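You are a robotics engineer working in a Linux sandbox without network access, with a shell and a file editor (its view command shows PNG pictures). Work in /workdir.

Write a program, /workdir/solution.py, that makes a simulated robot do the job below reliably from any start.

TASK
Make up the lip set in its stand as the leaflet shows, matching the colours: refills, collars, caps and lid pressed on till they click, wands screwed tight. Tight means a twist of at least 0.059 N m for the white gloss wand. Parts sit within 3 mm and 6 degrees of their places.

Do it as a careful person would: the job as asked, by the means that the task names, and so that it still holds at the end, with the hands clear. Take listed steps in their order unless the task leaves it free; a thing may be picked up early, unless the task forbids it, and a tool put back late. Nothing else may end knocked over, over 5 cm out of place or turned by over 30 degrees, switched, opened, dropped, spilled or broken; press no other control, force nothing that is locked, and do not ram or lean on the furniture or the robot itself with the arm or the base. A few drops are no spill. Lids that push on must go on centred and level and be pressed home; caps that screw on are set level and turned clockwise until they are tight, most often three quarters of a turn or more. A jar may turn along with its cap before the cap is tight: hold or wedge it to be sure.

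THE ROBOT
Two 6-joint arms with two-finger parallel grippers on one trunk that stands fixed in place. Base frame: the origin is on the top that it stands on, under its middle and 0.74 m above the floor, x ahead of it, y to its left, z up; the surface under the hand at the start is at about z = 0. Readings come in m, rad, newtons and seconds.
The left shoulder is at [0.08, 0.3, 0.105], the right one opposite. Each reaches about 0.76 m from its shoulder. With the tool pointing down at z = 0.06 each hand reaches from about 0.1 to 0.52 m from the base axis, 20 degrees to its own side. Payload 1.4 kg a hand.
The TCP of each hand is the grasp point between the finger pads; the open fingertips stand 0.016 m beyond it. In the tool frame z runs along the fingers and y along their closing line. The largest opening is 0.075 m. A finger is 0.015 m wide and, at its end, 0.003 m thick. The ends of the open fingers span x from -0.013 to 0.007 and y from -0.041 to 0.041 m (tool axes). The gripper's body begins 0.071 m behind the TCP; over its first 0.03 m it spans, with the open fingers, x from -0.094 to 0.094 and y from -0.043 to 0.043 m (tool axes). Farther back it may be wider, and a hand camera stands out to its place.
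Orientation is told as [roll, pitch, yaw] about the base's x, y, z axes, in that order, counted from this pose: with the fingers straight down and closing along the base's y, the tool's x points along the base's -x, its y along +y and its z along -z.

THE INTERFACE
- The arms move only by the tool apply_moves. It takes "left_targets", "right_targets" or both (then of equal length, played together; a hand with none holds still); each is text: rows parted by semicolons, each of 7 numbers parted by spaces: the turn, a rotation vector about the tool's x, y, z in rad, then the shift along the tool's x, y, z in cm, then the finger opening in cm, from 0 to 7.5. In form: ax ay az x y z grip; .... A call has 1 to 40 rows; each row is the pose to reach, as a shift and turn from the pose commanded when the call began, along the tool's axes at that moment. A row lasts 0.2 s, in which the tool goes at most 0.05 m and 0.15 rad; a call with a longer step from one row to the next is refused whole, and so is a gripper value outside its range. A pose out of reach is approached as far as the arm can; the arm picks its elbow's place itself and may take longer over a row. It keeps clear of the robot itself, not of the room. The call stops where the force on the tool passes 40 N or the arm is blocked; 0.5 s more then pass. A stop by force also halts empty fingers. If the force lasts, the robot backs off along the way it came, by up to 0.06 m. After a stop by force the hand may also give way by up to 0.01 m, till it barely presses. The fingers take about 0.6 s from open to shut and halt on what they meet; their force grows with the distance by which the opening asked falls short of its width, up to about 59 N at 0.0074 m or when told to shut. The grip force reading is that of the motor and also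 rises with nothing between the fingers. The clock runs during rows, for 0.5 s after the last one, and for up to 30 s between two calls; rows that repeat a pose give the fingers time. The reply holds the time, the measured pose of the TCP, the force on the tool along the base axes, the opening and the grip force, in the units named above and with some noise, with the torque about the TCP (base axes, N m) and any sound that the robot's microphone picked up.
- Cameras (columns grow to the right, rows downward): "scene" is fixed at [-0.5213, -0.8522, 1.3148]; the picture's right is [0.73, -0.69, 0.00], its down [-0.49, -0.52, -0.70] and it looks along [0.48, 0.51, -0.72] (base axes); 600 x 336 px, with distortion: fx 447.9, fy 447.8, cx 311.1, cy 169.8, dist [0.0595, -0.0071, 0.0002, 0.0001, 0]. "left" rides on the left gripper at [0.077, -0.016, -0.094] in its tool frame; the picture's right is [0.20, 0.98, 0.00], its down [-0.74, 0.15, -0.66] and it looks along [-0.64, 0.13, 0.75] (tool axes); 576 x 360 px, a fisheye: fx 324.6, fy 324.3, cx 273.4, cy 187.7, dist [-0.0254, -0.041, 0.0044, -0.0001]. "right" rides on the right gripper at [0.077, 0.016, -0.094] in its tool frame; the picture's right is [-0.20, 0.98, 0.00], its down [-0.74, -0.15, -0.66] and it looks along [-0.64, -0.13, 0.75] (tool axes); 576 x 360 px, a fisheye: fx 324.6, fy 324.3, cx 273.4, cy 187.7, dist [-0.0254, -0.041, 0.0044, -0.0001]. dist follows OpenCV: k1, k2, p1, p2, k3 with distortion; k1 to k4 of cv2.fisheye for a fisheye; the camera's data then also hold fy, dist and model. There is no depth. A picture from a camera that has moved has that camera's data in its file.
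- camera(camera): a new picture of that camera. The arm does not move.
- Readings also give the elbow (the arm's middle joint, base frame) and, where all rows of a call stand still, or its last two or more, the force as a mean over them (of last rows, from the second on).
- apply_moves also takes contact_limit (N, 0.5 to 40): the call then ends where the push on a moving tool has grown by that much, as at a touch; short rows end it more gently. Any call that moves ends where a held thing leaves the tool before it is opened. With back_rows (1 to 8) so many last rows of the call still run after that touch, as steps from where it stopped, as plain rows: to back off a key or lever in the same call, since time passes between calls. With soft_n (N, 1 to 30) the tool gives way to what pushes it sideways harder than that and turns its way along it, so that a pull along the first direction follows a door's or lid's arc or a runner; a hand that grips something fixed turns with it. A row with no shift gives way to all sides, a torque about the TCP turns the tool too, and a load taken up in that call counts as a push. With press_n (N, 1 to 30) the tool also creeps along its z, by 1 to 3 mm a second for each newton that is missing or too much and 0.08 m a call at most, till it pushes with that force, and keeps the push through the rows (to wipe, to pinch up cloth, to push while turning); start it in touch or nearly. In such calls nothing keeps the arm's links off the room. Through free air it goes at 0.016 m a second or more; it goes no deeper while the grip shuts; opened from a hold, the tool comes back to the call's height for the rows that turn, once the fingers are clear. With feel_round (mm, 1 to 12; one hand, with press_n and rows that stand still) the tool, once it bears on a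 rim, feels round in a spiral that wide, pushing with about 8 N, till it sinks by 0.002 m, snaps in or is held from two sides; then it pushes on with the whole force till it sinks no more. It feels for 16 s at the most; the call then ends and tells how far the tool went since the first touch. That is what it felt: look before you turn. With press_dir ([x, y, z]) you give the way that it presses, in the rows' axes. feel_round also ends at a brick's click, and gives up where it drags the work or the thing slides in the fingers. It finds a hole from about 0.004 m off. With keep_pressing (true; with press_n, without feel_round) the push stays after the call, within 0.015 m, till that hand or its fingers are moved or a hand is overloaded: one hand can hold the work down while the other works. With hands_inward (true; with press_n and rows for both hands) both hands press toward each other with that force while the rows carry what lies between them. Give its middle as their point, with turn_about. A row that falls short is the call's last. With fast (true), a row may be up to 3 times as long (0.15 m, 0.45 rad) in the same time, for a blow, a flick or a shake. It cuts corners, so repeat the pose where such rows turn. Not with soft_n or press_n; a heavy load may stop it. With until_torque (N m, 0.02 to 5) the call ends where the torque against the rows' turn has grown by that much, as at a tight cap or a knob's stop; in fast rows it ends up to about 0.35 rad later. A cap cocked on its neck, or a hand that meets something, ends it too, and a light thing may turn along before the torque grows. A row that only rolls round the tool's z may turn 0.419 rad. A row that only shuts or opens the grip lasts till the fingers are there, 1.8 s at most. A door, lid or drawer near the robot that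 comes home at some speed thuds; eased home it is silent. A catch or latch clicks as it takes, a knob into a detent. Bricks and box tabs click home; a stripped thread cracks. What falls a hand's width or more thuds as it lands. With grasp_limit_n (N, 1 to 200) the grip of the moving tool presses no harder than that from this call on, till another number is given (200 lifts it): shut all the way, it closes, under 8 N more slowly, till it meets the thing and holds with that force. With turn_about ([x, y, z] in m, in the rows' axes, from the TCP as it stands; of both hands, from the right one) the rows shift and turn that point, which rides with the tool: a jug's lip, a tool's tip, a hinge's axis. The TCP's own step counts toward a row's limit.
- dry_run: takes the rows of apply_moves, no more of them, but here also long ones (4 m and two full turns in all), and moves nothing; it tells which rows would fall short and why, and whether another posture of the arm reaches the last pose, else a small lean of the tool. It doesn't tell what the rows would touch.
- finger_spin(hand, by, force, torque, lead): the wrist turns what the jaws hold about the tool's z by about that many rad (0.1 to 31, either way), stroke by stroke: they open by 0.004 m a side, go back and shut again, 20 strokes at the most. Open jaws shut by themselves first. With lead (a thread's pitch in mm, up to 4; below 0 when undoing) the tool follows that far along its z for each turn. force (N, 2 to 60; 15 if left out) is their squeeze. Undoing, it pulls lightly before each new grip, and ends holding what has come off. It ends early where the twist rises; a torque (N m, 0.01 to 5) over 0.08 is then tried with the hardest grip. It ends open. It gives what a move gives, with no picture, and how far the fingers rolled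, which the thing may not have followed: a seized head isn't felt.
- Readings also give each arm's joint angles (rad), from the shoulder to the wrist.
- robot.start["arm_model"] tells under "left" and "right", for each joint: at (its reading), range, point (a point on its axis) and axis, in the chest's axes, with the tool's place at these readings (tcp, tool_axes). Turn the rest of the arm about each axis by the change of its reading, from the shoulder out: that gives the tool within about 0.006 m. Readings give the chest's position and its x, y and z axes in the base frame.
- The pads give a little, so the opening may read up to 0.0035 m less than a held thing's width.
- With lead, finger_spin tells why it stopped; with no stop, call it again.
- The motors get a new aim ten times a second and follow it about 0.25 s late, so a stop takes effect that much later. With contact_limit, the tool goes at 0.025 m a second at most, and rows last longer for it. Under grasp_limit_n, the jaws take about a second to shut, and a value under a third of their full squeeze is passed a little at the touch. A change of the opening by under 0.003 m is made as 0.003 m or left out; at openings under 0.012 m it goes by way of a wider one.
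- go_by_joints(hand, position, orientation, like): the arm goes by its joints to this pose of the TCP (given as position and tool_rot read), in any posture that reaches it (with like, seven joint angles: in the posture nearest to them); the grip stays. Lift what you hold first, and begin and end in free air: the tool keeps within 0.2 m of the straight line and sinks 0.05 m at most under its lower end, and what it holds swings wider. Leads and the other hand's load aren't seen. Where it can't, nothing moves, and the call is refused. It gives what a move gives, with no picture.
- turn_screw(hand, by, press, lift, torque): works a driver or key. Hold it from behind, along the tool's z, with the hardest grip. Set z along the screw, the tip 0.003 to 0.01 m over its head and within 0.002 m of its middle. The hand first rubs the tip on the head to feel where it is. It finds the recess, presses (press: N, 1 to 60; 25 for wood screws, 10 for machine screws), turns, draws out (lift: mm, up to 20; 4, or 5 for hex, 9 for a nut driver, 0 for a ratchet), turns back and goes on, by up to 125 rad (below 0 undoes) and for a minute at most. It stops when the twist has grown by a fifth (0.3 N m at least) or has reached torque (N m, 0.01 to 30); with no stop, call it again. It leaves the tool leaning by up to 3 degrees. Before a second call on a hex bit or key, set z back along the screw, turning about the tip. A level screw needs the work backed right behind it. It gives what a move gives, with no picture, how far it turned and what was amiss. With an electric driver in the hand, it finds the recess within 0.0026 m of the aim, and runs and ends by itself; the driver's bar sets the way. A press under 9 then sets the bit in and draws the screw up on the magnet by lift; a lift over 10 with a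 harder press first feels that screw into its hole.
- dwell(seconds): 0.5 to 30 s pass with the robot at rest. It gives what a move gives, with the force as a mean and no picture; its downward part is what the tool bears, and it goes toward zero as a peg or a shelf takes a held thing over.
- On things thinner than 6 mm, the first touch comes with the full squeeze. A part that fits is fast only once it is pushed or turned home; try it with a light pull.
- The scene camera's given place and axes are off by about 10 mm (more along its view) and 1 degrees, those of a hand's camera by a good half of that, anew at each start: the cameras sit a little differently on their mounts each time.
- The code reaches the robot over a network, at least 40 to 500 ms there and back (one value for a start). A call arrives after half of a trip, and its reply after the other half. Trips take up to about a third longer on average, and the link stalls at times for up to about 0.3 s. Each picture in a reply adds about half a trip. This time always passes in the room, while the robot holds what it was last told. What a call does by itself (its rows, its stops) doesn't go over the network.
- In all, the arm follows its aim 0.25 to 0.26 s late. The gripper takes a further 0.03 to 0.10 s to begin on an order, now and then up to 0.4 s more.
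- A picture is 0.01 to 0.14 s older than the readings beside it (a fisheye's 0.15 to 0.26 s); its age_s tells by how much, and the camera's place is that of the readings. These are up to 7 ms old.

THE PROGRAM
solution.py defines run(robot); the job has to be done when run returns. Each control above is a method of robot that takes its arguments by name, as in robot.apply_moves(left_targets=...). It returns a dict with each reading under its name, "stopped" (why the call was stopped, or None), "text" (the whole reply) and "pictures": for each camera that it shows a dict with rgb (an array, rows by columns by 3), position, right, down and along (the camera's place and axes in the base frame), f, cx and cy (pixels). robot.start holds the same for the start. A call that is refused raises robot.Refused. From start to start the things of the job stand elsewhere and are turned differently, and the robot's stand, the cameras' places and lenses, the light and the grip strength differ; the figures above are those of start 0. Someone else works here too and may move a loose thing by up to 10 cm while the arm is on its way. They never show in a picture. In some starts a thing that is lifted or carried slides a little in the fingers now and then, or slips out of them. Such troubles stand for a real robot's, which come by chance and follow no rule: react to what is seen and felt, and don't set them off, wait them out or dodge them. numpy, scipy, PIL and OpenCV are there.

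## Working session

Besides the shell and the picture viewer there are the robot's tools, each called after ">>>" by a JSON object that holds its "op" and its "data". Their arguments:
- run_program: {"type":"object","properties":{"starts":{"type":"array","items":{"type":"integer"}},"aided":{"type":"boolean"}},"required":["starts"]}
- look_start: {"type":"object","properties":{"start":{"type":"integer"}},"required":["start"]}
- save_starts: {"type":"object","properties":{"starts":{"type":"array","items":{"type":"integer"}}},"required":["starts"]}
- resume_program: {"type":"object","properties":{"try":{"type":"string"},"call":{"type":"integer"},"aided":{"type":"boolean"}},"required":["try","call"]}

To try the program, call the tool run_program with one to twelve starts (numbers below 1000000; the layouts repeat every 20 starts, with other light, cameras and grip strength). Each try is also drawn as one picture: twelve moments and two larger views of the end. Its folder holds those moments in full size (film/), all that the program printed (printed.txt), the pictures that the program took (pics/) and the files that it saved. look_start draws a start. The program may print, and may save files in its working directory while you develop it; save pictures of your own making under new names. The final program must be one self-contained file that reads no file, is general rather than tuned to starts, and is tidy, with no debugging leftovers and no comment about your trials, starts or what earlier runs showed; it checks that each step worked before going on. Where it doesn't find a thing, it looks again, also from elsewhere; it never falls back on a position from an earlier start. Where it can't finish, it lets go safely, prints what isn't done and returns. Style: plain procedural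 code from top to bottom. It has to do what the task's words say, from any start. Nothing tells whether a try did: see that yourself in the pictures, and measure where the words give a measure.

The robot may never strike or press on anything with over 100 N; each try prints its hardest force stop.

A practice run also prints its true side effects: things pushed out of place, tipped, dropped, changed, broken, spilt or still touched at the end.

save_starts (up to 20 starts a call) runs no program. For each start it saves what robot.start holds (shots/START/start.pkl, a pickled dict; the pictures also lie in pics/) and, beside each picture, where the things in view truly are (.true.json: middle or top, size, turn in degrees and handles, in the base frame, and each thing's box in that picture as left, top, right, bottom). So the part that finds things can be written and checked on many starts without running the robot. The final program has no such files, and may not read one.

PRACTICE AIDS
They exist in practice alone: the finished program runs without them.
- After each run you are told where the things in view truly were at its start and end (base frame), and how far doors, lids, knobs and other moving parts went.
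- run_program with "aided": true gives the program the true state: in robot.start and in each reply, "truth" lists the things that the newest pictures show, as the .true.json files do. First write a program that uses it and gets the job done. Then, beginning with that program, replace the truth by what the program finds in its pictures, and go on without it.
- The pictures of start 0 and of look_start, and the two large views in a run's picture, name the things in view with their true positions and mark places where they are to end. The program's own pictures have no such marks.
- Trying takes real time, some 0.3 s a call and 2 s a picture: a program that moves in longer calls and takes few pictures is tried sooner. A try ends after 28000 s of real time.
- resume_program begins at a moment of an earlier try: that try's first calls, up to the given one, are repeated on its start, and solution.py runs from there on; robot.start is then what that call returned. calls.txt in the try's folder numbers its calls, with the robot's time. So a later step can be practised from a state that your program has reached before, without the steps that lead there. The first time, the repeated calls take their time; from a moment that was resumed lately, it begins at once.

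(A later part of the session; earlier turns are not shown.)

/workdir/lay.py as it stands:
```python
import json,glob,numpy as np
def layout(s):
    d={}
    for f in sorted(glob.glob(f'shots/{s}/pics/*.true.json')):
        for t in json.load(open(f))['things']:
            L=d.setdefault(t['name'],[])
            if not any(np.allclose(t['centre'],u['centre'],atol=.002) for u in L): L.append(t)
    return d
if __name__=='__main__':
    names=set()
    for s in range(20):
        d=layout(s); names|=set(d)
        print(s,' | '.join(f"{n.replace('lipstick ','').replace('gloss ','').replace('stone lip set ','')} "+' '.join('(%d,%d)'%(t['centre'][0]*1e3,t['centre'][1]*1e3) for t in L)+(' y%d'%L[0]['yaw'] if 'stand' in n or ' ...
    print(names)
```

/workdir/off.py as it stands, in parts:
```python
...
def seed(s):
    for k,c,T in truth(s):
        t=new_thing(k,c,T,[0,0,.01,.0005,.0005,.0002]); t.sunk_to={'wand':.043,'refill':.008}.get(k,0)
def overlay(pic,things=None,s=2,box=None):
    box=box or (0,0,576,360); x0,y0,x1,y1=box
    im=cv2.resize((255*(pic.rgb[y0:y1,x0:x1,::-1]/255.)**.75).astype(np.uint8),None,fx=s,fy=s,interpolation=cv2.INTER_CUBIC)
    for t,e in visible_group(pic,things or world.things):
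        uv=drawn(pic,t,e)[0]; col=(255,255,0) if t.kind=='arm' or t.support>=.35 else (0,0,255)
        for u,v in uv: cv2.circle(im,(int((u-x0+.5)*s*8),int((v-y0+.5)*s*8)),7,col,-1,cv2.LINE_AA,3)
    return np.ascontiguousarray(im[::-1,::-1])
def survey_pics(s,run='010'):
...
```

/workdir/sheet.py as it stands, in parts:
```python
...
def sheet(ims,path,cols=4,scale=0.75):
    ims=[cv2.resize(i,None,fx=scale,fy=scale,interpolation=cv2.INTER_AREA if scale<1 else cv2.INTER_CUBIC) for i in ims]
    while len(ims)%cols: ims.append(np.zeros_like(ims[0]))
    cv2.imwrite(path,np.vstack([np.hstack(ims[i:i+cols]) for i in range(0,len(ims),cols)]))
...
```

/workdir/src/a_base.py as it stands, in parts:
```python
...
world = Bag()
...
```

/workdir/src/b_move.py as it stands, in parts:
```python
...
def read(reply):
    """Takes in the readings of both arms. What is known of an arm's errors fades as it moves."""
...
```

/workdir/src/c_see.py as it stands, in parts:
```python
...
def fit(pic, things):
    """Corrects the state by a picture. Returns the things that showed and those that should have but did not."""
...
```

```bash
cd /workdir && cat src/b_move.py src/d_tmp.py src/dev.py e6.py off.py
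```

```text
# ---------------------------------------------------------------- moving

def unsettle(arm, spread):
    world.cov[arm.slots, arm.slots][DRIFT, DRIFT] += np.diag(np.square(spread * np.ones(6)))


def read(reply):
    """Takes in the readings of both arms. What is known of an arm's errors fades as it moves."""
    world.reply = reply
    for arm in world.arms:
        roll, pitch, yaw = reply[f'{arm.name}_tool_rot']
        arm.reading = pose(reply[f'{arm.name}_position'], about(2, yaw) @ about(1, pitch) @ about(0, roll) @ DOWN)
        q = solve_joints(arm, arm.reading)
        moved = np.zeros(6) if arm.q is None else q - arm.q
        arm.q, arm.gap = q, reply[f'{arm.name}_finger_gap']
        keep = np.exp(-norm(moved) / 2)
        fade = np.ones(len(world.x))
        fade[arm.slots][DRIFT] = keep
        world.x *= fade
        world.cov *= np.outer(fade, fade)
        unsettle(arm, np.hypot(DRIFT_SPREAD * np.sqrt(1 - keep ** 2) * (norm(moved) > .01),
                               np.minimum(.3 * abs(moved), .0012)))
    return reply


def send(arm, aims, **options):
    """Plays joint aims as rows, adding rows where a step would be too long."""
    start, rows = inv(arm.commanded), []
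    for aim in aims:
        step = untwist(inv(chain(arm, arm.aim)[0]) @ chain(arm, aim)[0])
        count = int(max(norm(step[:3]) / .13, norm(step[3:]) / .04)) + 1
        rows += list(np.linspace(arm.aim, aim, count + 1)[1:])
        arm.aim = aim.copy()
    for first in range(0, len(rows), 40):
        tools = [chain(arm, np.clip(q, LOWEST + .002, HIGHEST - .002))[0] for q in rows[first:first + 40]]
        text = ';'.join(' '.join(f'{v:.5f}' for v in np.r_[untwist(start @ tool) * [1, 1, 1, 100, 100, 100],
                                                          arm.opening * 100]) for tool in tools)
        reply = read(world.robot.apply_moves(**{f'{arm.name}_targets': text}, **options))
        world.heard += reply['text'].count('click')
        arm.commanded, start = tools[-1], inv(tools[-1])
        if reply['stopped']:
            arm.commanded, arm.aim = arm.reading, arm.q.copy()
            unsettle(arm, .003)
            break
    return reply


def resting_aim(arm, q=None):
    """The aim that pulls no joint either way."""
    return (arm.q if q is None else q) + arm.lead.mean(0)


def follow(arm, path, least=.002):
    """Goes through joint readings, each aim leading by the joint's friction; shorter moves are left out."""
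    aims, last, way = [], arm.q.copy(), np.zeros(6)
    for q in path:
        moving = abs(q - last) > least
        way = np.where(moving, np.sign(q - last), way)
        last = np.where(moving, q, last)
        aims.append(last + np.choose(way.astype(int) + 1, [arm.lead[0], arm.lead.mean(0), arm.lead[1]]))
    reply = send(arm, aims + aims[-1:] * 2 + [resting_aim(arm, last)])
    arm.side_of_play = np.where(way != 0, way, arm.side_of_play)
    if reply['stopped']:
        raise Setback(f'the {arm.name} arm was stopped: {reply["stopped"]}')
    for j in np.flatnonzero(way):
        row = int(way[j] > 0)
        learnt = arm.lead[row, j] + .4 * np.clip(last[j] - arm.q[j], -.008, .008)
        arm.lead[row, j] = np.clip(learnt, LEAD[row, j] - .015, LEAD[row, j] + .015)


def line(start, end, step=.02):
    """Poses along a straight line."""
    turn = Rotation.from_matrix(end[:3, :3] @ start[:3, :3].T).as_rotvec()
    shift = end[:3, 3] - start[:3, 3]
    count = int(max(norm(shift) / step, norm(turn) / .12)) + 1
    return [pose(start[:3, 3] + shift * k, Rotation.from_rotvec(turn * k).as_matrix() @ start[:3, :3])
            for k in np.arange(1, count + 1) / count]


def glide(arm, tool, step=.02):
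    follow(arm, [joints_for(arm, each) for each in line(tool_of(arm), tool, step)])


def reach(arm, tool, within=1.2 * MM, step=.02):
    """Glides to a pose and corrects until the tool is there."""
    for _ in range(4):
        miss = untwist(inv(tool_of(arm)) @ tool)
        if norm(miss[3:]) < within and norm(miss[:3]) < within * 10:
            break
        glide(arm, tool, step)


def set_fingers(arm, opening, **options):
    arm.opening = opening
    return send(arm, [arm.aim] * 2, **options)


def hand_pose(at, yaw, tilt):
    """The tool at a point, its fingers leaning by tilt away from its camera."""
    return pose(at, about(2, yaw) @ about(1, -tilt) @ DOWN)


def bearing(arm, at):
    return np.arctan2(at[1] - arm.shoulder[1], at[0] - arm.shoulder[0])


def tilt_of(tool):
    return np.arctan2(tool[2, 0], -tool[2, 2])


def reachable_pose(arm, at, yaw, tilt):
    """The hand's pose with at least this tilt that the arm can take."""
    while tilt < 70 * DEG and joint_room(joints_for(arm, hand_pose(at, yaw, tilt))) < .05:
        tilt += 2 * DEG
    return hand_pose(at, yaw, tilt)


def travel(arm, goal, height):
    """Goes up to a height, across and down to the goal."""
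    start = tool_of(arm)
    ends = []
    for tool in (start, goal):
        out = tool[:3, 3] - arm.shoulder
        ends.append(np.array([bearing(arm, tool[:3, 3]), np.hypot(out[0], out[1]), tool[2, 3],
                              wrapped(yaw_of(tool) - bearing(arm, tool[:3, 3])), tilt_of(tool)]))
    tops = [np.where(np.arange(5) == 2, np.maximum(end, height), end) for end in ends]
    path = []
    for a, b, step in ((ends[0], tops[0], .025), (tops[0], tops[1], .035), (tops[1], ends[1], .025)):
        count = int(max(norm((b - a)[:3] * [a[1], 1, 1]) / step, abs(b - a)[3:].max() / .12) + .9)
        for swing, out, z, yaw, tilt in np.linspace(a, b, count + 1)[1:]:
            at = np.r_[arm.shoulder[:2] + out * np.array([np.cos(swing), np.sin(swing)]), z]
            path.append(joints_for(arm, reachable_pose(arm, at, swing + yaw, tilt)))
        path += path[-1:]
    follow(arm, path[:-2] + [joints_for(arm, goal)])

def take_command(arm):
    tool = reachable_pose(arm, arm.reading[:3, 3] + [0, 0, .02], yaw_of(arm.reading), 0)
    roll_pitch_yaw = Rotation.from_matrix(tool[:3, :3] @ DOWN).as_euler('xyz')
    read(world.robot.go_by_joints(hand=arm.name, position=tool[:3, 3].tolist(), orientation=roll_pitch_yaw.tolist()))
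    arm.commanded, arm.aim = tool, solve_joints(arm, tool)

def lookout(arm, out, inward, z=.19):
    swing = -arm.side * inward * DEG
    return reachable_pose(arm, np.r_[arm.shoulder[:2] + out * np.array([np.cos(swing), np.sin(swing)]), z], swing, 0)


# ---- development harness
import pickle, time, sys, traceback
np.set_printoptions(precision=2, suppress=True, linewidth=200)
CALLS = []
LOGF = []
def note(*a):
    s = ' '.join(('%.2f' % x) if isinstance(x, float) else str(x) for x in a)
    LOGF.append('[%d %.0fs] ' % (len(CALLS) + getattr(world, 'call0', 0), getattr(world, 'reply', {}).get('time_s', 0)) + s)
    if getattr(world, 'echo', False): print(LOGF[-1])
class Recorder:
    def __init__(s, robot, keep=False): s.robot, s.start, s.Refused, s.keep = robot, robot.start, robot.Refused, keep
    def __getattr__(s, name):
        def call(**k):
            r = getattr(s.robot, name)(**k)
            q = dict(r)
            if not s.keep and q.get('pictures'): q['pictures'] = {n: {a: b for a, b in p.items() if a != 'rgb'} for n, p in q['pictures'].items()}
            CALLS.append((name, k, q)); return r
        return call
def dump():
    pickle.dump((world.robot.start, CALLS), open('calls.pkl', 'wb')); open('log.txt', 'w').write('\n'.join(LOGF) + '\n')
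VIEWS=[(.30,-10),(.19,-10),(.19,30),(.29,25),(.33,50),(.21,55),(.25,0)]
def run(robot):
    try:
        wake(Recorder(robot,True))
        for arm in world.arms: take_command(arm); travel(arm,lookout(arm,.3,-10),.19)
        for arm in world.arms:
            for out,inward in VIEWS:
                travel(arm,lookout(arm,out,inward),.19); take_picture(arm)
    finally: dump()
import pickle,time,sys,glob,os
SRC=[f for f in sorted(glob.glob('src/[a-z]_*.py'))]
for f in SRC: exec(compile(open(f).read(),f,'exec'))
from lay import layout
np.set_printoptions(precision=2,suppress=True,linewidth=200)
def truth(s):
    d=layout(s%20); out=[]
    def P(t,dx=0,dy=0):
        y=t['yaw']*DEG; return upright([*t['centre'][:2],t['foot_top_z'][0]],y)@pose((dx,dy,0))
    out.append(('stand','stone',P(d['stone lip set stand'][0])))
    for c in COLOURS['tube']:
        t=d[f'{c} gloss tube'][0]; out+=[('tube',c,P(t)),('collar','gold',P(t,0,.07)),('wand','white',raised(P(t,0,-.072),.006))]
    for c in COLOURS['case']:
        t=d[f'{c} lipstick case'][0]; out+=[('case',c,P(t)),('refill',c,P(d[f'{c} lipstick refill'][0])),('cap','gold',P(t,0,-.14))]
    t=d['green balm pot'][0]; out+=[('pot','green',P(t)),('lid','gold',P(t,0,-.09))]
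    return out
def seed(s):
    for k,c,T in truth(s):
        t=new_thing(k,c,T,[0,0,.01,.0005,.0005,.0002]); t.sunk_to={'wand':.043,'refill':.008}.get(k,0)
def overlay(pic,things=None,s=2,box=None):
    box=box or (0,0,576,360); x0,y0,x1,y1=box
    im=cv2.resize((255*(pic.rgb[y0:y1,x0:x1,::-1]/255.)**.75).astype(np.uint8),None,fx=s,fy=s,interpolation=cv2.INTER_CUBIC)
    for t,e in visible_group(pic,things or world.things):
        uv=drawn(pic,t,e)[0]; col=(255,255,0) if t.kind=='arm' or t.support>=.35 else (0,0,255)
        for u,v in uv: cv2.circle(im,(int((u-x0+.5)*s*8),int((v-y0+.5)*s*8)),7,col,-1,cv2.LINE_AA,3)
    return np.ascontiguousarray(im[::-1,::-1])
def survey_pics(s,run='010'):
    st,C=pickle.load(open(f'runs/{run}_start{s}/calls.pkl','rb')); wake(Bag(start=st))
    def gen():
        for n,k,r in C:
            if n=='camera':
                arm=world.arms[k['camera']=='right']; yield take_picture(arm,r['pictures'][arm.name])
            else:
                q=[a.q.copy() for a in world.arms]; read(r)
                for a,b in zip(world.arms,q): a.side_of_play=np.where(abs(a.q-b)>.01,np.sign(a.q-b),a.side_of_play)
    return gen()
STARTS=[20,21,22,23,24,25,27,28,30,33,35,36]
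```

```bash
cd /workdir && cat src/c_see.py lay.py sheet.py
```

```text
# ---------------------------------------------------------------- shapes as the camera sees them

def dots(a, b, spacing):
    """Points along a straight edge, with its direction."""
    a, b = np.array(a, float), np.array(b, float)
    count = max(2, round(norm(b - a) / spacing))
    share = .5 + .92 * ((np.arange(count)[:, None] + .5) / count - .5)
    return np.hstack([(a + (b - a) * share) * MM, np.tile((b - a) / norm(b - a), (count, 1))])


def corners(x, y, half_x, half_y, z):
    return [(x + i * half_x, y + j * half_y, z) for i, j in ((-1, -1), (1, -1), (1, 1), (-1, 1))]


def outline(points, spacing):
    return np.vstack([dots(a, b, spacing) for a, b in zip(points, points[1:] + points[:1])])


def ring(radius, z):
    angle = np.linspace(0, 2 * np.pi, int(12 + 1.5 * radius), endpoint=False)
    cos, sin = np.cos(angle), np.sin(angle)
    return np.c_[radius * cos * MM, radius * sin * MM, np.full_like(cos, z * MM), -sin, cos, 0 * cos]


def fixed_edges(kind):
    edges, pieces = [], PIECES[kind]
    for i, (form, a, b, foot, top, _) in enumerate(pieces):
        if form == 'box':
            spacing = 6 if kind == 'stand' else 3.5
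            low, high = corners(0, 0, a, b, foot), corners(0, 0, a, b, top)
            edges.append(outline(high, spacing))
            if kind != 'stand':
                edges += [outline(low, spacing)] + [dots(p, q, 4) for p, q in zip(low, high)]
        else:
            if i == 0 or pieces[i - 1][2] != a:
                edges.append(ring(a, foot))
            if kind != 'refill' or i == 0:
                edges.append(ring(b, top))
    if kind in BORES:
        edges.append(ring(BORES[kind], pieces[-1][4]))
    if kind == 'stand':
        edges += [outline(corners(x, y, 9, 3, 30), 4) for x, y in MARKS]
    return np.vstack(edges)


def solids(kind):
    out = []
    for form, a, b, foot, top, _ in PIECES[kind]:
        if form == 'box':
            out.append(hull(np.array(corners(0, 0, a, b, foot) + corners(0, 0, a, b, top)) * MM))
        else:
            angle = np.arange(20) * np.pi / 10
            out.append(hull([np.array([r * np.cos(t), r * np.sin(t), z]) * MM
                             for t in angle for r, z in ((a, foot), (b, top))]))
    return out


EDGES = {kind: fixed_edges(kind) for kind in PIECES}
SOLIDS = {kind: solids(kind) for kind in PIECES}
RIMS = {colour: outline(corners(x, y, width / 2, width / 2, 30), 3.5) for colour, (x, y, width) in POCKETS.items()}

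# A finger's outline (mm): x, distance from its pad's plane, z. First the one on the camera's side.
FINGERS = np.array([[[3.6, .1, 16.2], [5.4, 2.3, 14.7], [5.3, 7.2, -12.6], [5.2, 24.6, -54.3],
                     [5.4, 24.5, -60.7], [-10.4, -.1, 14], [-54.1, 1, -46.6]],
                    [[4, .3, 15.8], [5.6, 2.4, 14.8], [5.7, 7.1, -12.4], [5.8, 22.5, -49.5],
                     [4.4, 23.9, -60.7], [-8.3, .3, 15.3], [-54.5, .6, -46.2]]])
FINGER_SOLIDS = [
    [[4, 0, 16.2], [5.5, 2.4, 15], [-9.4, 0, 15], [-9.4, 1.5, 14], [5.5, 0, -12.6], [5.5, 7.2, -12.6], [-29.5, 0, -12.6]],
    [[5.5, 0, -12.6], [5.5, 7.2, -12.6], [-29.5, 0, -12.6], [5.5, 24.6, -54], [5.5, 0, -75], [5.5, 24.6, -75],
     [-54.5, 0, -46.5], [-75, 0, -75], [-75, 20, -75]],
    [[-58, 0, -43], [-96, 0, -54], [-96, 24, -54], [-96, 0, -75], [-96, 24, -75], [-58, 0, -75]]]


def on_finger(points, sign, gap):
    return np.array(points, float) * [1, sign, 1] + [0, sign * gap / MM / 2, 0]


def finger_edges(arm):
    edges = []
    for finger, sign in zip(FINGERS, (-arm.side, arm.side)):
        p = on_finger(finger, sign, arm.gap)
        edges += [dots(p[a], p[b], spacing) for a, b, spacing in ((1, 2, 3), (2, 3, 3), (3, 4, 3), (5, 6, 5), (0, 5, 4))]
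    return np.vstack(edges)


def gripper_solids(arm):
    plate = [np.array(p) * MM for p in product((-96, 7), (-45, 45), (-64, -200))]
    return [hull(on_finger(piece, sign, arm.gap) * MM) for piece in FINGER_SOLIDS for sign in (-1, 1)] + [hull(plate)]


def edges_of(kind, eye):
    """Edge points and directions in a thing's own frame, with the outlines of round pieces as seen from eye."""
    edges, toward, away = [EDGES[kind]], np.arctan2(eye[1], eye[0]), np.hypot(eye[0], eye[1]) / MM
    for form, a, b, foot, top, _ in PIECES[kind]:
        if form == 'round':
            aside = np.arccos(np.clip((a + (b - a) / (top - foot) * (eye[2] / MM - foot)) / max(away, 1e-6), -1, 1))
            for t in (toward + aside, toward - aside):
                cos, sin = np.cos(t), np.sin(t)
                edges.append(dots((a * cos, a * sin, foot), (b * cos, b * sin, top), 2.5))
    if kind == 'stand':
        filled = [t.colour for t in world.things if t.parent is not None and t.parent.kind == 'stand']
        edges += [rim for colour, rim in RIMS.items() if colour not in filled]
    return np.vstack(edges)


# ---------------------------------------------------------------- pictures

def take_picture(arm, shot=None):
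    shot = shot or world.robot.camera(camera=arm.name)['pictures'][arm.name]
    rgb = cv2.GaussianBlur(shot['rgb'].astype(np.float32), (0, 0), .6)
    smooth = cv2.GaussianBlur(np.sqrt(rgb + 10), (0, 0), .8)
    du, dv = (cv2.Sobel(smooth, cv2.CV_32F, *order, ksize=3) for order in ((1, 0), (0, 1)))
    uu, uv, vv = (cv2.transform(a * b, np.ones((1, 3))) for a, b in ((du, du), (du, dv), (dv, dv)))
    scale = max(.5, 3 * float(np.sqrt(np.median((uu + vv)[::4, ::4]))))
    across = [np.sqrt(np.maximum(uu * np.float32(np.cos(t) ** 2) + uv * np.float32(np.sin(2 * t))
                                 + vv * np.float32(np.sin(t) ** 2), 0)) for t in np.arange(8) * np.pi / 8]
    sharp = [np.maximum(across[k] - across[k - 4], 0) for k in range(8)]
    sharp = [m / (m + 2 * scale) for m in sharp]
    wide = [cv2.GaussianBlur(m, (0, 0), 2) for m in sharp]
    grain = float(np.median(norm(rgb[::3, 2::3] - rgb[::3, :-2:3], axis=2)))
    return Bag(arm=arm, rgb=rgb, sharp=np.array(sharp), wide=np.array(wide), grain=max(grain, 1.5),
               focal=np.array([shot['f'], shot['fy']]), centre=np.array([shot['cx'], shot['cy']]),
               dist=np.array(shot['dist']), size=np.array(rgb.shape[1::-1]))


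def project(pic, points):
    off = np.maximum(np.hypot(points[..., 0], points[..., 1]), 1e-12)
    angle = np.minimum(np.arctan2(off, points[..., 2]), 1.3)
    bent = angle * (1 + angle ** 2 * np.polyval(pic.dist[::-1], angle ** 2))
    return points[..., :2] * (bent / off)[..., None] * pic.focal + pic.centre


def in_picture(pic, pixels, border=5):
    return (((pixels > border) & (pixels < pic.size - 1 - border)).all(-1)
            & (norm(pixels - pic.centre, axis=-1) < .94 * pic.focal[0]))


def sample(image, pixels):
    flat = pixels.astype(np.float32).reshape(len(pixels), -1, 2)
    out = cv2.remap(image, flat, None, cv2.INTER_LINEAR, borderMode=cv2.BORDER_REPLICATE)
    return out.reshape(pixels.shape[:-1] + image.shape[2:])


def screens(arm):
    """All that may hide something from the arm's camera: owner, frame (from the camera's), solids, bounding ball."""
    camera = camera_of(arm)
    out = [(None, mount_of(arm), gripper_solids(arm), None)]
    for thing in world.things:
        frame, top = inv(place_of(thing)) @ camera, PIECES[thing.kind][-1][4] * MM
        radius = np.hypot(top / 2, 1.42 * max(piece[1] for piece in PIECES[thing.kind]) * MM) + 2 * MM
        out.append((thing, frame, SOLIDS[thing.kind], (mapped(inv(frame), (0, 0, top / 2)), radius)))
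    return out


def in_sight(points, owner, blockers):
    """Which of a thing's points (camera frame) nothing hides."""
    clear = np.ones(len(points), bool)
    rays = points / norm(points, axis=1, keepdims=True)
    for thing, frame, pieces, ball in blockers:
        near = clear if ball is None else clear & (ball[0] @ ball[0] - (rays @ ball[0]) ** 2 < ball[1] ** 2)
        if near.any():
            margin = -.25 * MM if thing is owner else .8 * MM
            own = mapped(frame, points[near])
            clear[near] = ~np.any([hides(planes, frame[:3, 3], own, margin) for planes in pieces], axis=0)
    return clear


def seen_edges(pic, thing, blockers):
    """The edges of a thing that should show in the picture, in its own frame."""
    if thing.kind == 'arm':
        return finger_edges(thing)
    frame = inv(camera_of(pic.arm)) @ place_of(thing)
    edges = edges_of(thing.kind, inv(frame)[:3, 3])
    edges = edges[edges[:, 2] >= thing.sunk_to - 1e-6]
    edges = edges[in_picture(pic, project(pic, mapped(frame, edges[:, :3])))]
    return edges[in_sight(mapped(frame, edges[:, :3]), thing, blockers)]


def drawn(pic, thing, edges):
    """Pixels and normals of edge points, and how the pixels move with the thing's twist before the camera."""
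    frame = inv(camera_of(pic.arm)) @ place_of(thing)
    points = mapped(frame, edges[:, :3])
    pixels = project(pic, points)
    shift = np.stack([project(pic, points + step) - pixels for step in np.eye(3) * 1e-6], 2) / 1e-6
    along = np.einsum('nij,nj->ni', shift, edges[:, 3:] @ frame[:3, :3].T)
    normals = along[:, ::-1] * [1, -1] / np.maximum(norm(along, axis=1, keepdims=True), 1e-9)
    return pixels, normals, np.concatenate([np.cross(points[:, None], shift), shift], 2)


def find_edges(pic, pixels, normals, reach_px):
    """How far along its normal each point's edge lies, and a weight for its contrast."""
    steps = np.arange(-reach_px - 1.5, reach_px + 1.6, .5)
    centres = pixels[:, None] + normals[:, None] * steps[:, None]
    aside = normals[:, None, ::-1] * [1, -1]
    profile = sum(sample(pic.rgb, centres + k * aside) for k in (-1.5, 0, 1.5)) / 3
    slope = norm(profile[:, 3:] - profile[:, :-3], axis=2)
    steps = (steps[3:] + steps[:-3]) / 2
    peak = (slope[:, 1:-1] >= slope[:, :-2]) & (slope[:, 1:-1] > slope[:, 2:])
    merit = peak * np.sqrt(slope[:, 1:-1]) * np.exp(-(steps[1:-1] / reach_px) ** 2)
    best, rows = merit.argmax(1) + 1, np.arange(len(pixels))
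    before, top, after = (slope[rows, best + k] for k in (-1, 0, 1))
    offset = steps[best] + .25 * (before - after) / np.minimum(before - 2 * top + after, -1e-6)
    weight = np.clip((top - 1.2 * pic.grain) / (3 * pic.grain), 0, 1) * (merit.max(1) > 0) * in_picture(pic, pixels, 2)
    return np.where(weight > 0, offset, 0), weight


# ---------------------------------------------------------------- fitting the state to a picture

def edge_score(maps, pixels, normals):
    """Mean edge strength under sets of edge points (the last axis but one)."""
    facing = np.round(np.arctan2(normals[..., 1], normals[..., 0]) * 8 / np.pi).astype(int) % 8
    u = np.clip(pixels[..., 0] + .5, 0, maps.shape[2] - 1).astype(np.int32)
    v = np.clip(pixels[..., 1] + .5, 0, maps.shape[1] - 1).astype(np.int32)
    return maps[facing, v, u].mean(-1)


def search(pic, group, root, rounds):
    """Tries out the ways in which the picture of a group is most in doubt, and moves the state to the best.

    root is a square root of the state's covariance; what is left of it is returned.
    """
    for _ in range(rounds):
        moves = motion_in_view(pic.arm, [thing for thing, _ in group])
        parts = [drawn(pic, thing, edges) for thing, edges in group]
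        thin = slice(None, None, sum(len(edges) for _, edges in group) // 160 + 1)
        pixels, normals = (np.vstack([part[k] for part in parts])[thin] for k in (0, 1))
        flow = np.concatenate([part[2] @ (move @ root) for part, move in zip(parts, moves)])[thin]
        _, sizes, ways = np.linalg.svd(np.einsum('ni,nis->ns', normals, flow), full_matrices=False)
        sizes, ways = sizes[:3] / np.sqrt(len(pixels)), ways[:3]
        if sizes[0] < .6:
            break
        step = max(.9, np.prod(6.4 * np.maximum(sizes, .3)) ** (1 / 3) / 24)
        ticks = [np.arange(-int(3.2 * size / step), int(3.2 * size / step) + 1) * step / max(size, 1e-9) for size in sizes]
        tries = np.stack(np.meshgrid(*ticks), -1).reshape(-1, 3).astype(np.float32)
        shifts = (tries @ (flow @ ways.T).reshape(-1, 3).T.astype(np.float32)).reshape(len(tries), -1, 2)
        score = edge_score(pic.wide if sizes[0] > 2 else pic.sharp, pixels.astype(np.float32) + shifts, normals)
        best = tries[(score * (1 - .012 * (tries ** 2).sum(1))).argmax()]
        world.x = world.x + root @ (best @ ways)
        root = root - (root @ ways.T) * (1 - np.minimum(1, max(step, .25 * sizes[0]) * .55 / np.maximum(sizes, 1e-9))) @ ways
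    return root


def square_root(cov):
    values, vectors = np.linalg.eigh(cov)
    kept = values > 1e-14
    return vectors[:, kept] * np.sqrt(values[kept])


def refine(pic, group, prior, root, reach_px):
    """One pass of the filter's update from the edges near the drawn ones. Returns the covariance after it."""
    moves = motion_in_view(pic.arm, [thing for thing, _ in group])
    found = []
    for (thing, edges), move in zip(group, moves):
        pixels, normals, flow = drawn(pic, thing, edges)
        found.append((thing, np.einsum('ni,nis->ns', normals, flow), move, normals, *find_edges(pic, pixels, normals, reach_px)))
    start = world.x
    for _ in range(3):
        grip, pull = np.eye(root.shape[1]), 0
        for thing, slopes, move, normals, offset, weight in found:
            left = offset - slopes @ (move @ (world.x - start))
            thing.support = np.mean((abs(left) < .9) * np.minimum(1, 2 * weight))
            trust = weight / (1 + (left / (.3 * reach_px)) ** 2) ** 2 / .4 ** 2
            # All edges of one thing share a small bias, so their mean is not trusted without limit.
            both = np.c_[slopes, normals, offset + slopes @ (move @ (start - prior))]
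            sums = both.T @ (both * trust[:, None])
            sums -= sums[:, 6:8] @ np.linalg.solve(sums[6:8, 6:8] + np.eye(2) / .12 ** 2, sums[6:8])
            lever = move @ root
            grip = grip + lever.T @ sums[:6, :6] @ lever
            pull = pull + lever.T @ sums[:6, 8]
        world.x = prior + root @ np.linalg.solve(grip, pull)
    return root @ np.linalg.solve(grip, root.T)


def visible_group(pic, things):
    blockers = screens(pic.arm)
    group = [(thing, seen_edges(pic, thing, blockers)) for thing in things]
    return [(thing, edges) for thing, edges in group if len(edges) >= 14]


def fit(pic, things):
    """Corrects the state by a picture. Returns the things that showed and those that should have but did not."""
    prior, root, missing = world.x.copy(), square_root(world.cov), []
    group = visible_group(pic, things)
    standing = [each for each in group if not rides_on(each[0], pic.arm)]
    rest = search(pic, standing, root, 3) if standing else root
    for each in sorted(group, key=lambda each: -len(each[1])):
        rest = search(pic, [each], rest, 2)
    cov, group = world.cov, visible_group(pic, things)
    for reach_px in (3, 2, 2, 1.5):
        if not group:
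            world.x = prior
            return [], missing
        cov = refine(pic, group, prior, root, reach_px)
        if reach_px == 2:
            missing += [thing for thing, _ in group if thing.kind != 'arm' and thing.support < .35]
            group = [each for each in group if not among(each[0], missing)]
    world.cov = cov
    return [thing for thing, _ in group], missing


def among(thing, things):
    return any(thing is other for other in things)


def look(arm):
    pic = take_picture(arm)
    other_hands = [a for a in world.arms if a is not arm]
    pic.shown, pic.missing = fit(pic, [t for t in world.things if not any(rides_on(t, a) for a in other_hands)])
    return pic


def wake(robot):
    """Sets up the state, takes command of both arms and finds how their cameras sit from the fingers' outlines."""
    world.__dict__.update(robot=robot, x=np.zeros(0), cov=np.zeros((0, 0)), things=[], fixtures=[], heard=0)
    world.arms = [new_arm('left', 1), new_arm('right', -1)]
    read(robot.start)
    for arm in world.arms:
        fit(take_picture(arm, robot.start['pictures'][arm.name]), [arm])
import json,glob,numpy as np
def layout(s):
    d={}
    for f in sorted(glob.glob(f'shots/{s}/pics/*.true.json')):
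        for t in json.load(open(f))['things']:
            L=d.setdefault(t['name'],[])
            if not any(np.allclose(t['centre'],u['centre'],atol=.002) for u in L): L.append(t)
    return d
if __name__=='__main__':
    names=set()
    for s in range(20):
        d=layout(s); names|=set(d)
        print(s,' | '.join(f"{n.replace('lipstick ','').replace('gloss ','').replace('stone lip set ','')} "+' '.join('(%d,%d)'%(t['centre'][0]*1e3,t['centre'][1]*1e3) for t in L)+(' y%d'%L[0]['yaw'] if 'stand' in n or 'pot' in n or 'teal' in n else '') for n,L in d.items()))
    print(names)
import sys,pickle,cv2,numpy as np
def sheet(ims,path,cols=4,scale=0.75):
    ims=[cv2.resize(i,None,fx=scale,fy=scale,interpolation=cv2.INTER_AREA if scale<1 else cv2.INTER_CUBIC) for i in ims]
    while len(ims)%cols: ims.append(np.zeros_like(ims[0]))
    cv2.imwrite(path,np.vstack([np.hstack(ims[i:i+cols]) for i in range(0,len(ims),cols)]))
def lab(rgb,t,flip=True):
    im=np.ascontiguousarray(rgb[::-1,::-1,::-1] if flip else rgb[...,::-1]); cv2.putText(im,str(t),(5,22),0,.7,(0,255,255),2); return im
```

View /workdir/start0/pics/000_scene.png

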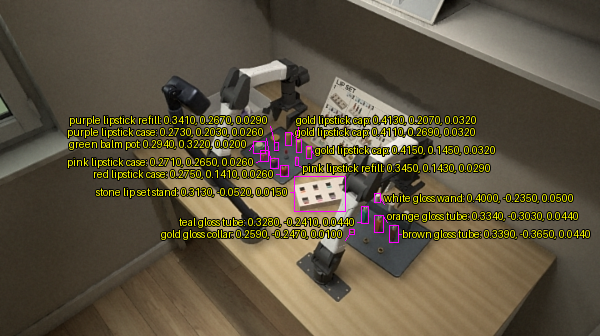

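```bash
cd /workdir && cat > t3.py <<'E'
exec(open('off.py').read())
from sheet import *
s=int(sys.argv[1]); ims=[]
g=survey_pics(s); seed(s)
for i,p in enumerate(g):
    if i in (1,2,5,8,9,12):
        fit(p,world.things); ims.append(overlay(p,s=1))
sheet(ims,'v/a.png',3,1.0)
E
python t3.py 21; ls runs/010_start21 runs/010_start21/film; cat shots/1/pics/000_scene.true.json | head -c 2500
```

```text
runs/010_start21:
calls.pkl
calls.txt
film
film.png
log.txt
pics
printed.txt
solution.py

runs/010_start21/film:
00_0s.png
01_7s.png
02_7s.png
03_14s.png
04_21s.png
05_21s.png
06_27s.png
07_27s.png
08_32s.png
09_39s.png
10_39s.png
11_44s.png
{"time_s": 0.0, "things": [{"name": "stone lip set stand", "centre": [0.387, -0.11, 0.015], "size": [0.22, 0.11, 0.03], "yaw": 86.0, "tilt": 0, "foot_top_z": [0.0, 0.03], "box": [304, 155, 380, 206]}, {"name": "red lipstick case", "centre": [0.308, 0.082, 0.026], "size": [0.022, 0.022, 0.042], "yaw": 90.0, "tilt": 0, "foot_top_z": [0.005, 0.047], "box": [274, 158, 284, 172]}, {"name": "pink lipstick case", "centre": [0.308, 0.206, 0.026], "size": [0.022, 0.022, 0.042], "yaw": 90.0, "tilt": 0, "foot_top_z": [0.005, 0.047], "box": [249, 137, 260, 151]}, {"name": "purple lipstick case", "centre": [0.308, 0.144, 0.026], "size": [0.022, 0.022, 0.042], "yaw": 90.0, "tilt": 0, "foot_top_z": [0.005, 0.047], "box": [261, 148, 272, 162]}, {"name": "orange gloss tube", "centre": [0.385, -0.359, 0.044], "size": [0.018, 0.018, 0.078], "yaw": 88.0, "tilt": 0, "foot_top_z": [0.005, 0.083], "box": [399, 228, 412, 248]}, {"name": "brown gloss tube", "centre": [0.383, -0.421, 0.044], "size": [0.018, 0.018, 0.078], "yaw": 88.0, "tilt": 0, "foot_top_z": [0.005, 0.083], "box": [417, 244, 430, 263]}, {"name": "teal gloss tube", "centre": [0.386, -0.297, 0.044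], "size": [0.018, 0.018, 0.078], "yaw": 88.0, "tilt": 0, "foot_top_z": [0.005, 0.083], "box": [383, 213, 395, 233]}, {"name": "green balm pot", "centre": [0.333, 0.263, 0.02], "size": [0.038, 0.038, 0.03], "yaw": 90.0, "tilt": 0, "foot_top_z": [0.005, 0.035], "box": [241, 125, 257, 140]}, {"name": "red lipstick refill", "centre": [0.378, 0.144, 0.029], "size": [0.013, 0.013, 0.048], "yaw": 90.0, "tilt": 0, "foot_top_z": [0.005, 0.053], "box": [281, 136, 285, 147]}, {"name": "gold lipstick cap", "centre": [0.448, 0.206, 0.032], "size": [0.023, 0.023, 0.053], "yaw": 90.0, "tilt": 0, "foot_top_z": [0.005, 0.058], "box": [283, 113, 290, 128]}, {"name": "pink lipstick refill", "centre": [0.378, 0.082, 0.029], "size": [0.013, 0.013, 0.048], "yaw": 90.0, "tilt": 0, "foot_top_z": [0.005, 0.053], "box": [294, 147, 298, 158]}, {"name": "gold lipstick cap", "centre": [0.448, 0.144, 0.032], "size": [0.023, 0.023, 0.053], "yaw": 90.0, "tilt": 0, "foot_top_z": [0.005, 0.058], "box": [295, 123, 302, 138]}, {"name": "purple lipstick refill", "centre": [0.378, 0.206, 0.029], "size": [0.013, 0.013, 0.048], "yaw": 90.0, "tilt": 0, "foot_top_z": [0.005, 0.053], "box": [269, 127, 273, 137]}, {"name": "gold lipstick cap", "centre": [0.448, 0.082, 0.032], "size": [0.023, 0.023, 0.053], "yaw": 90.0, "tilt": 0, "foot_top_z": [0.005, 0.058], "box":
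```

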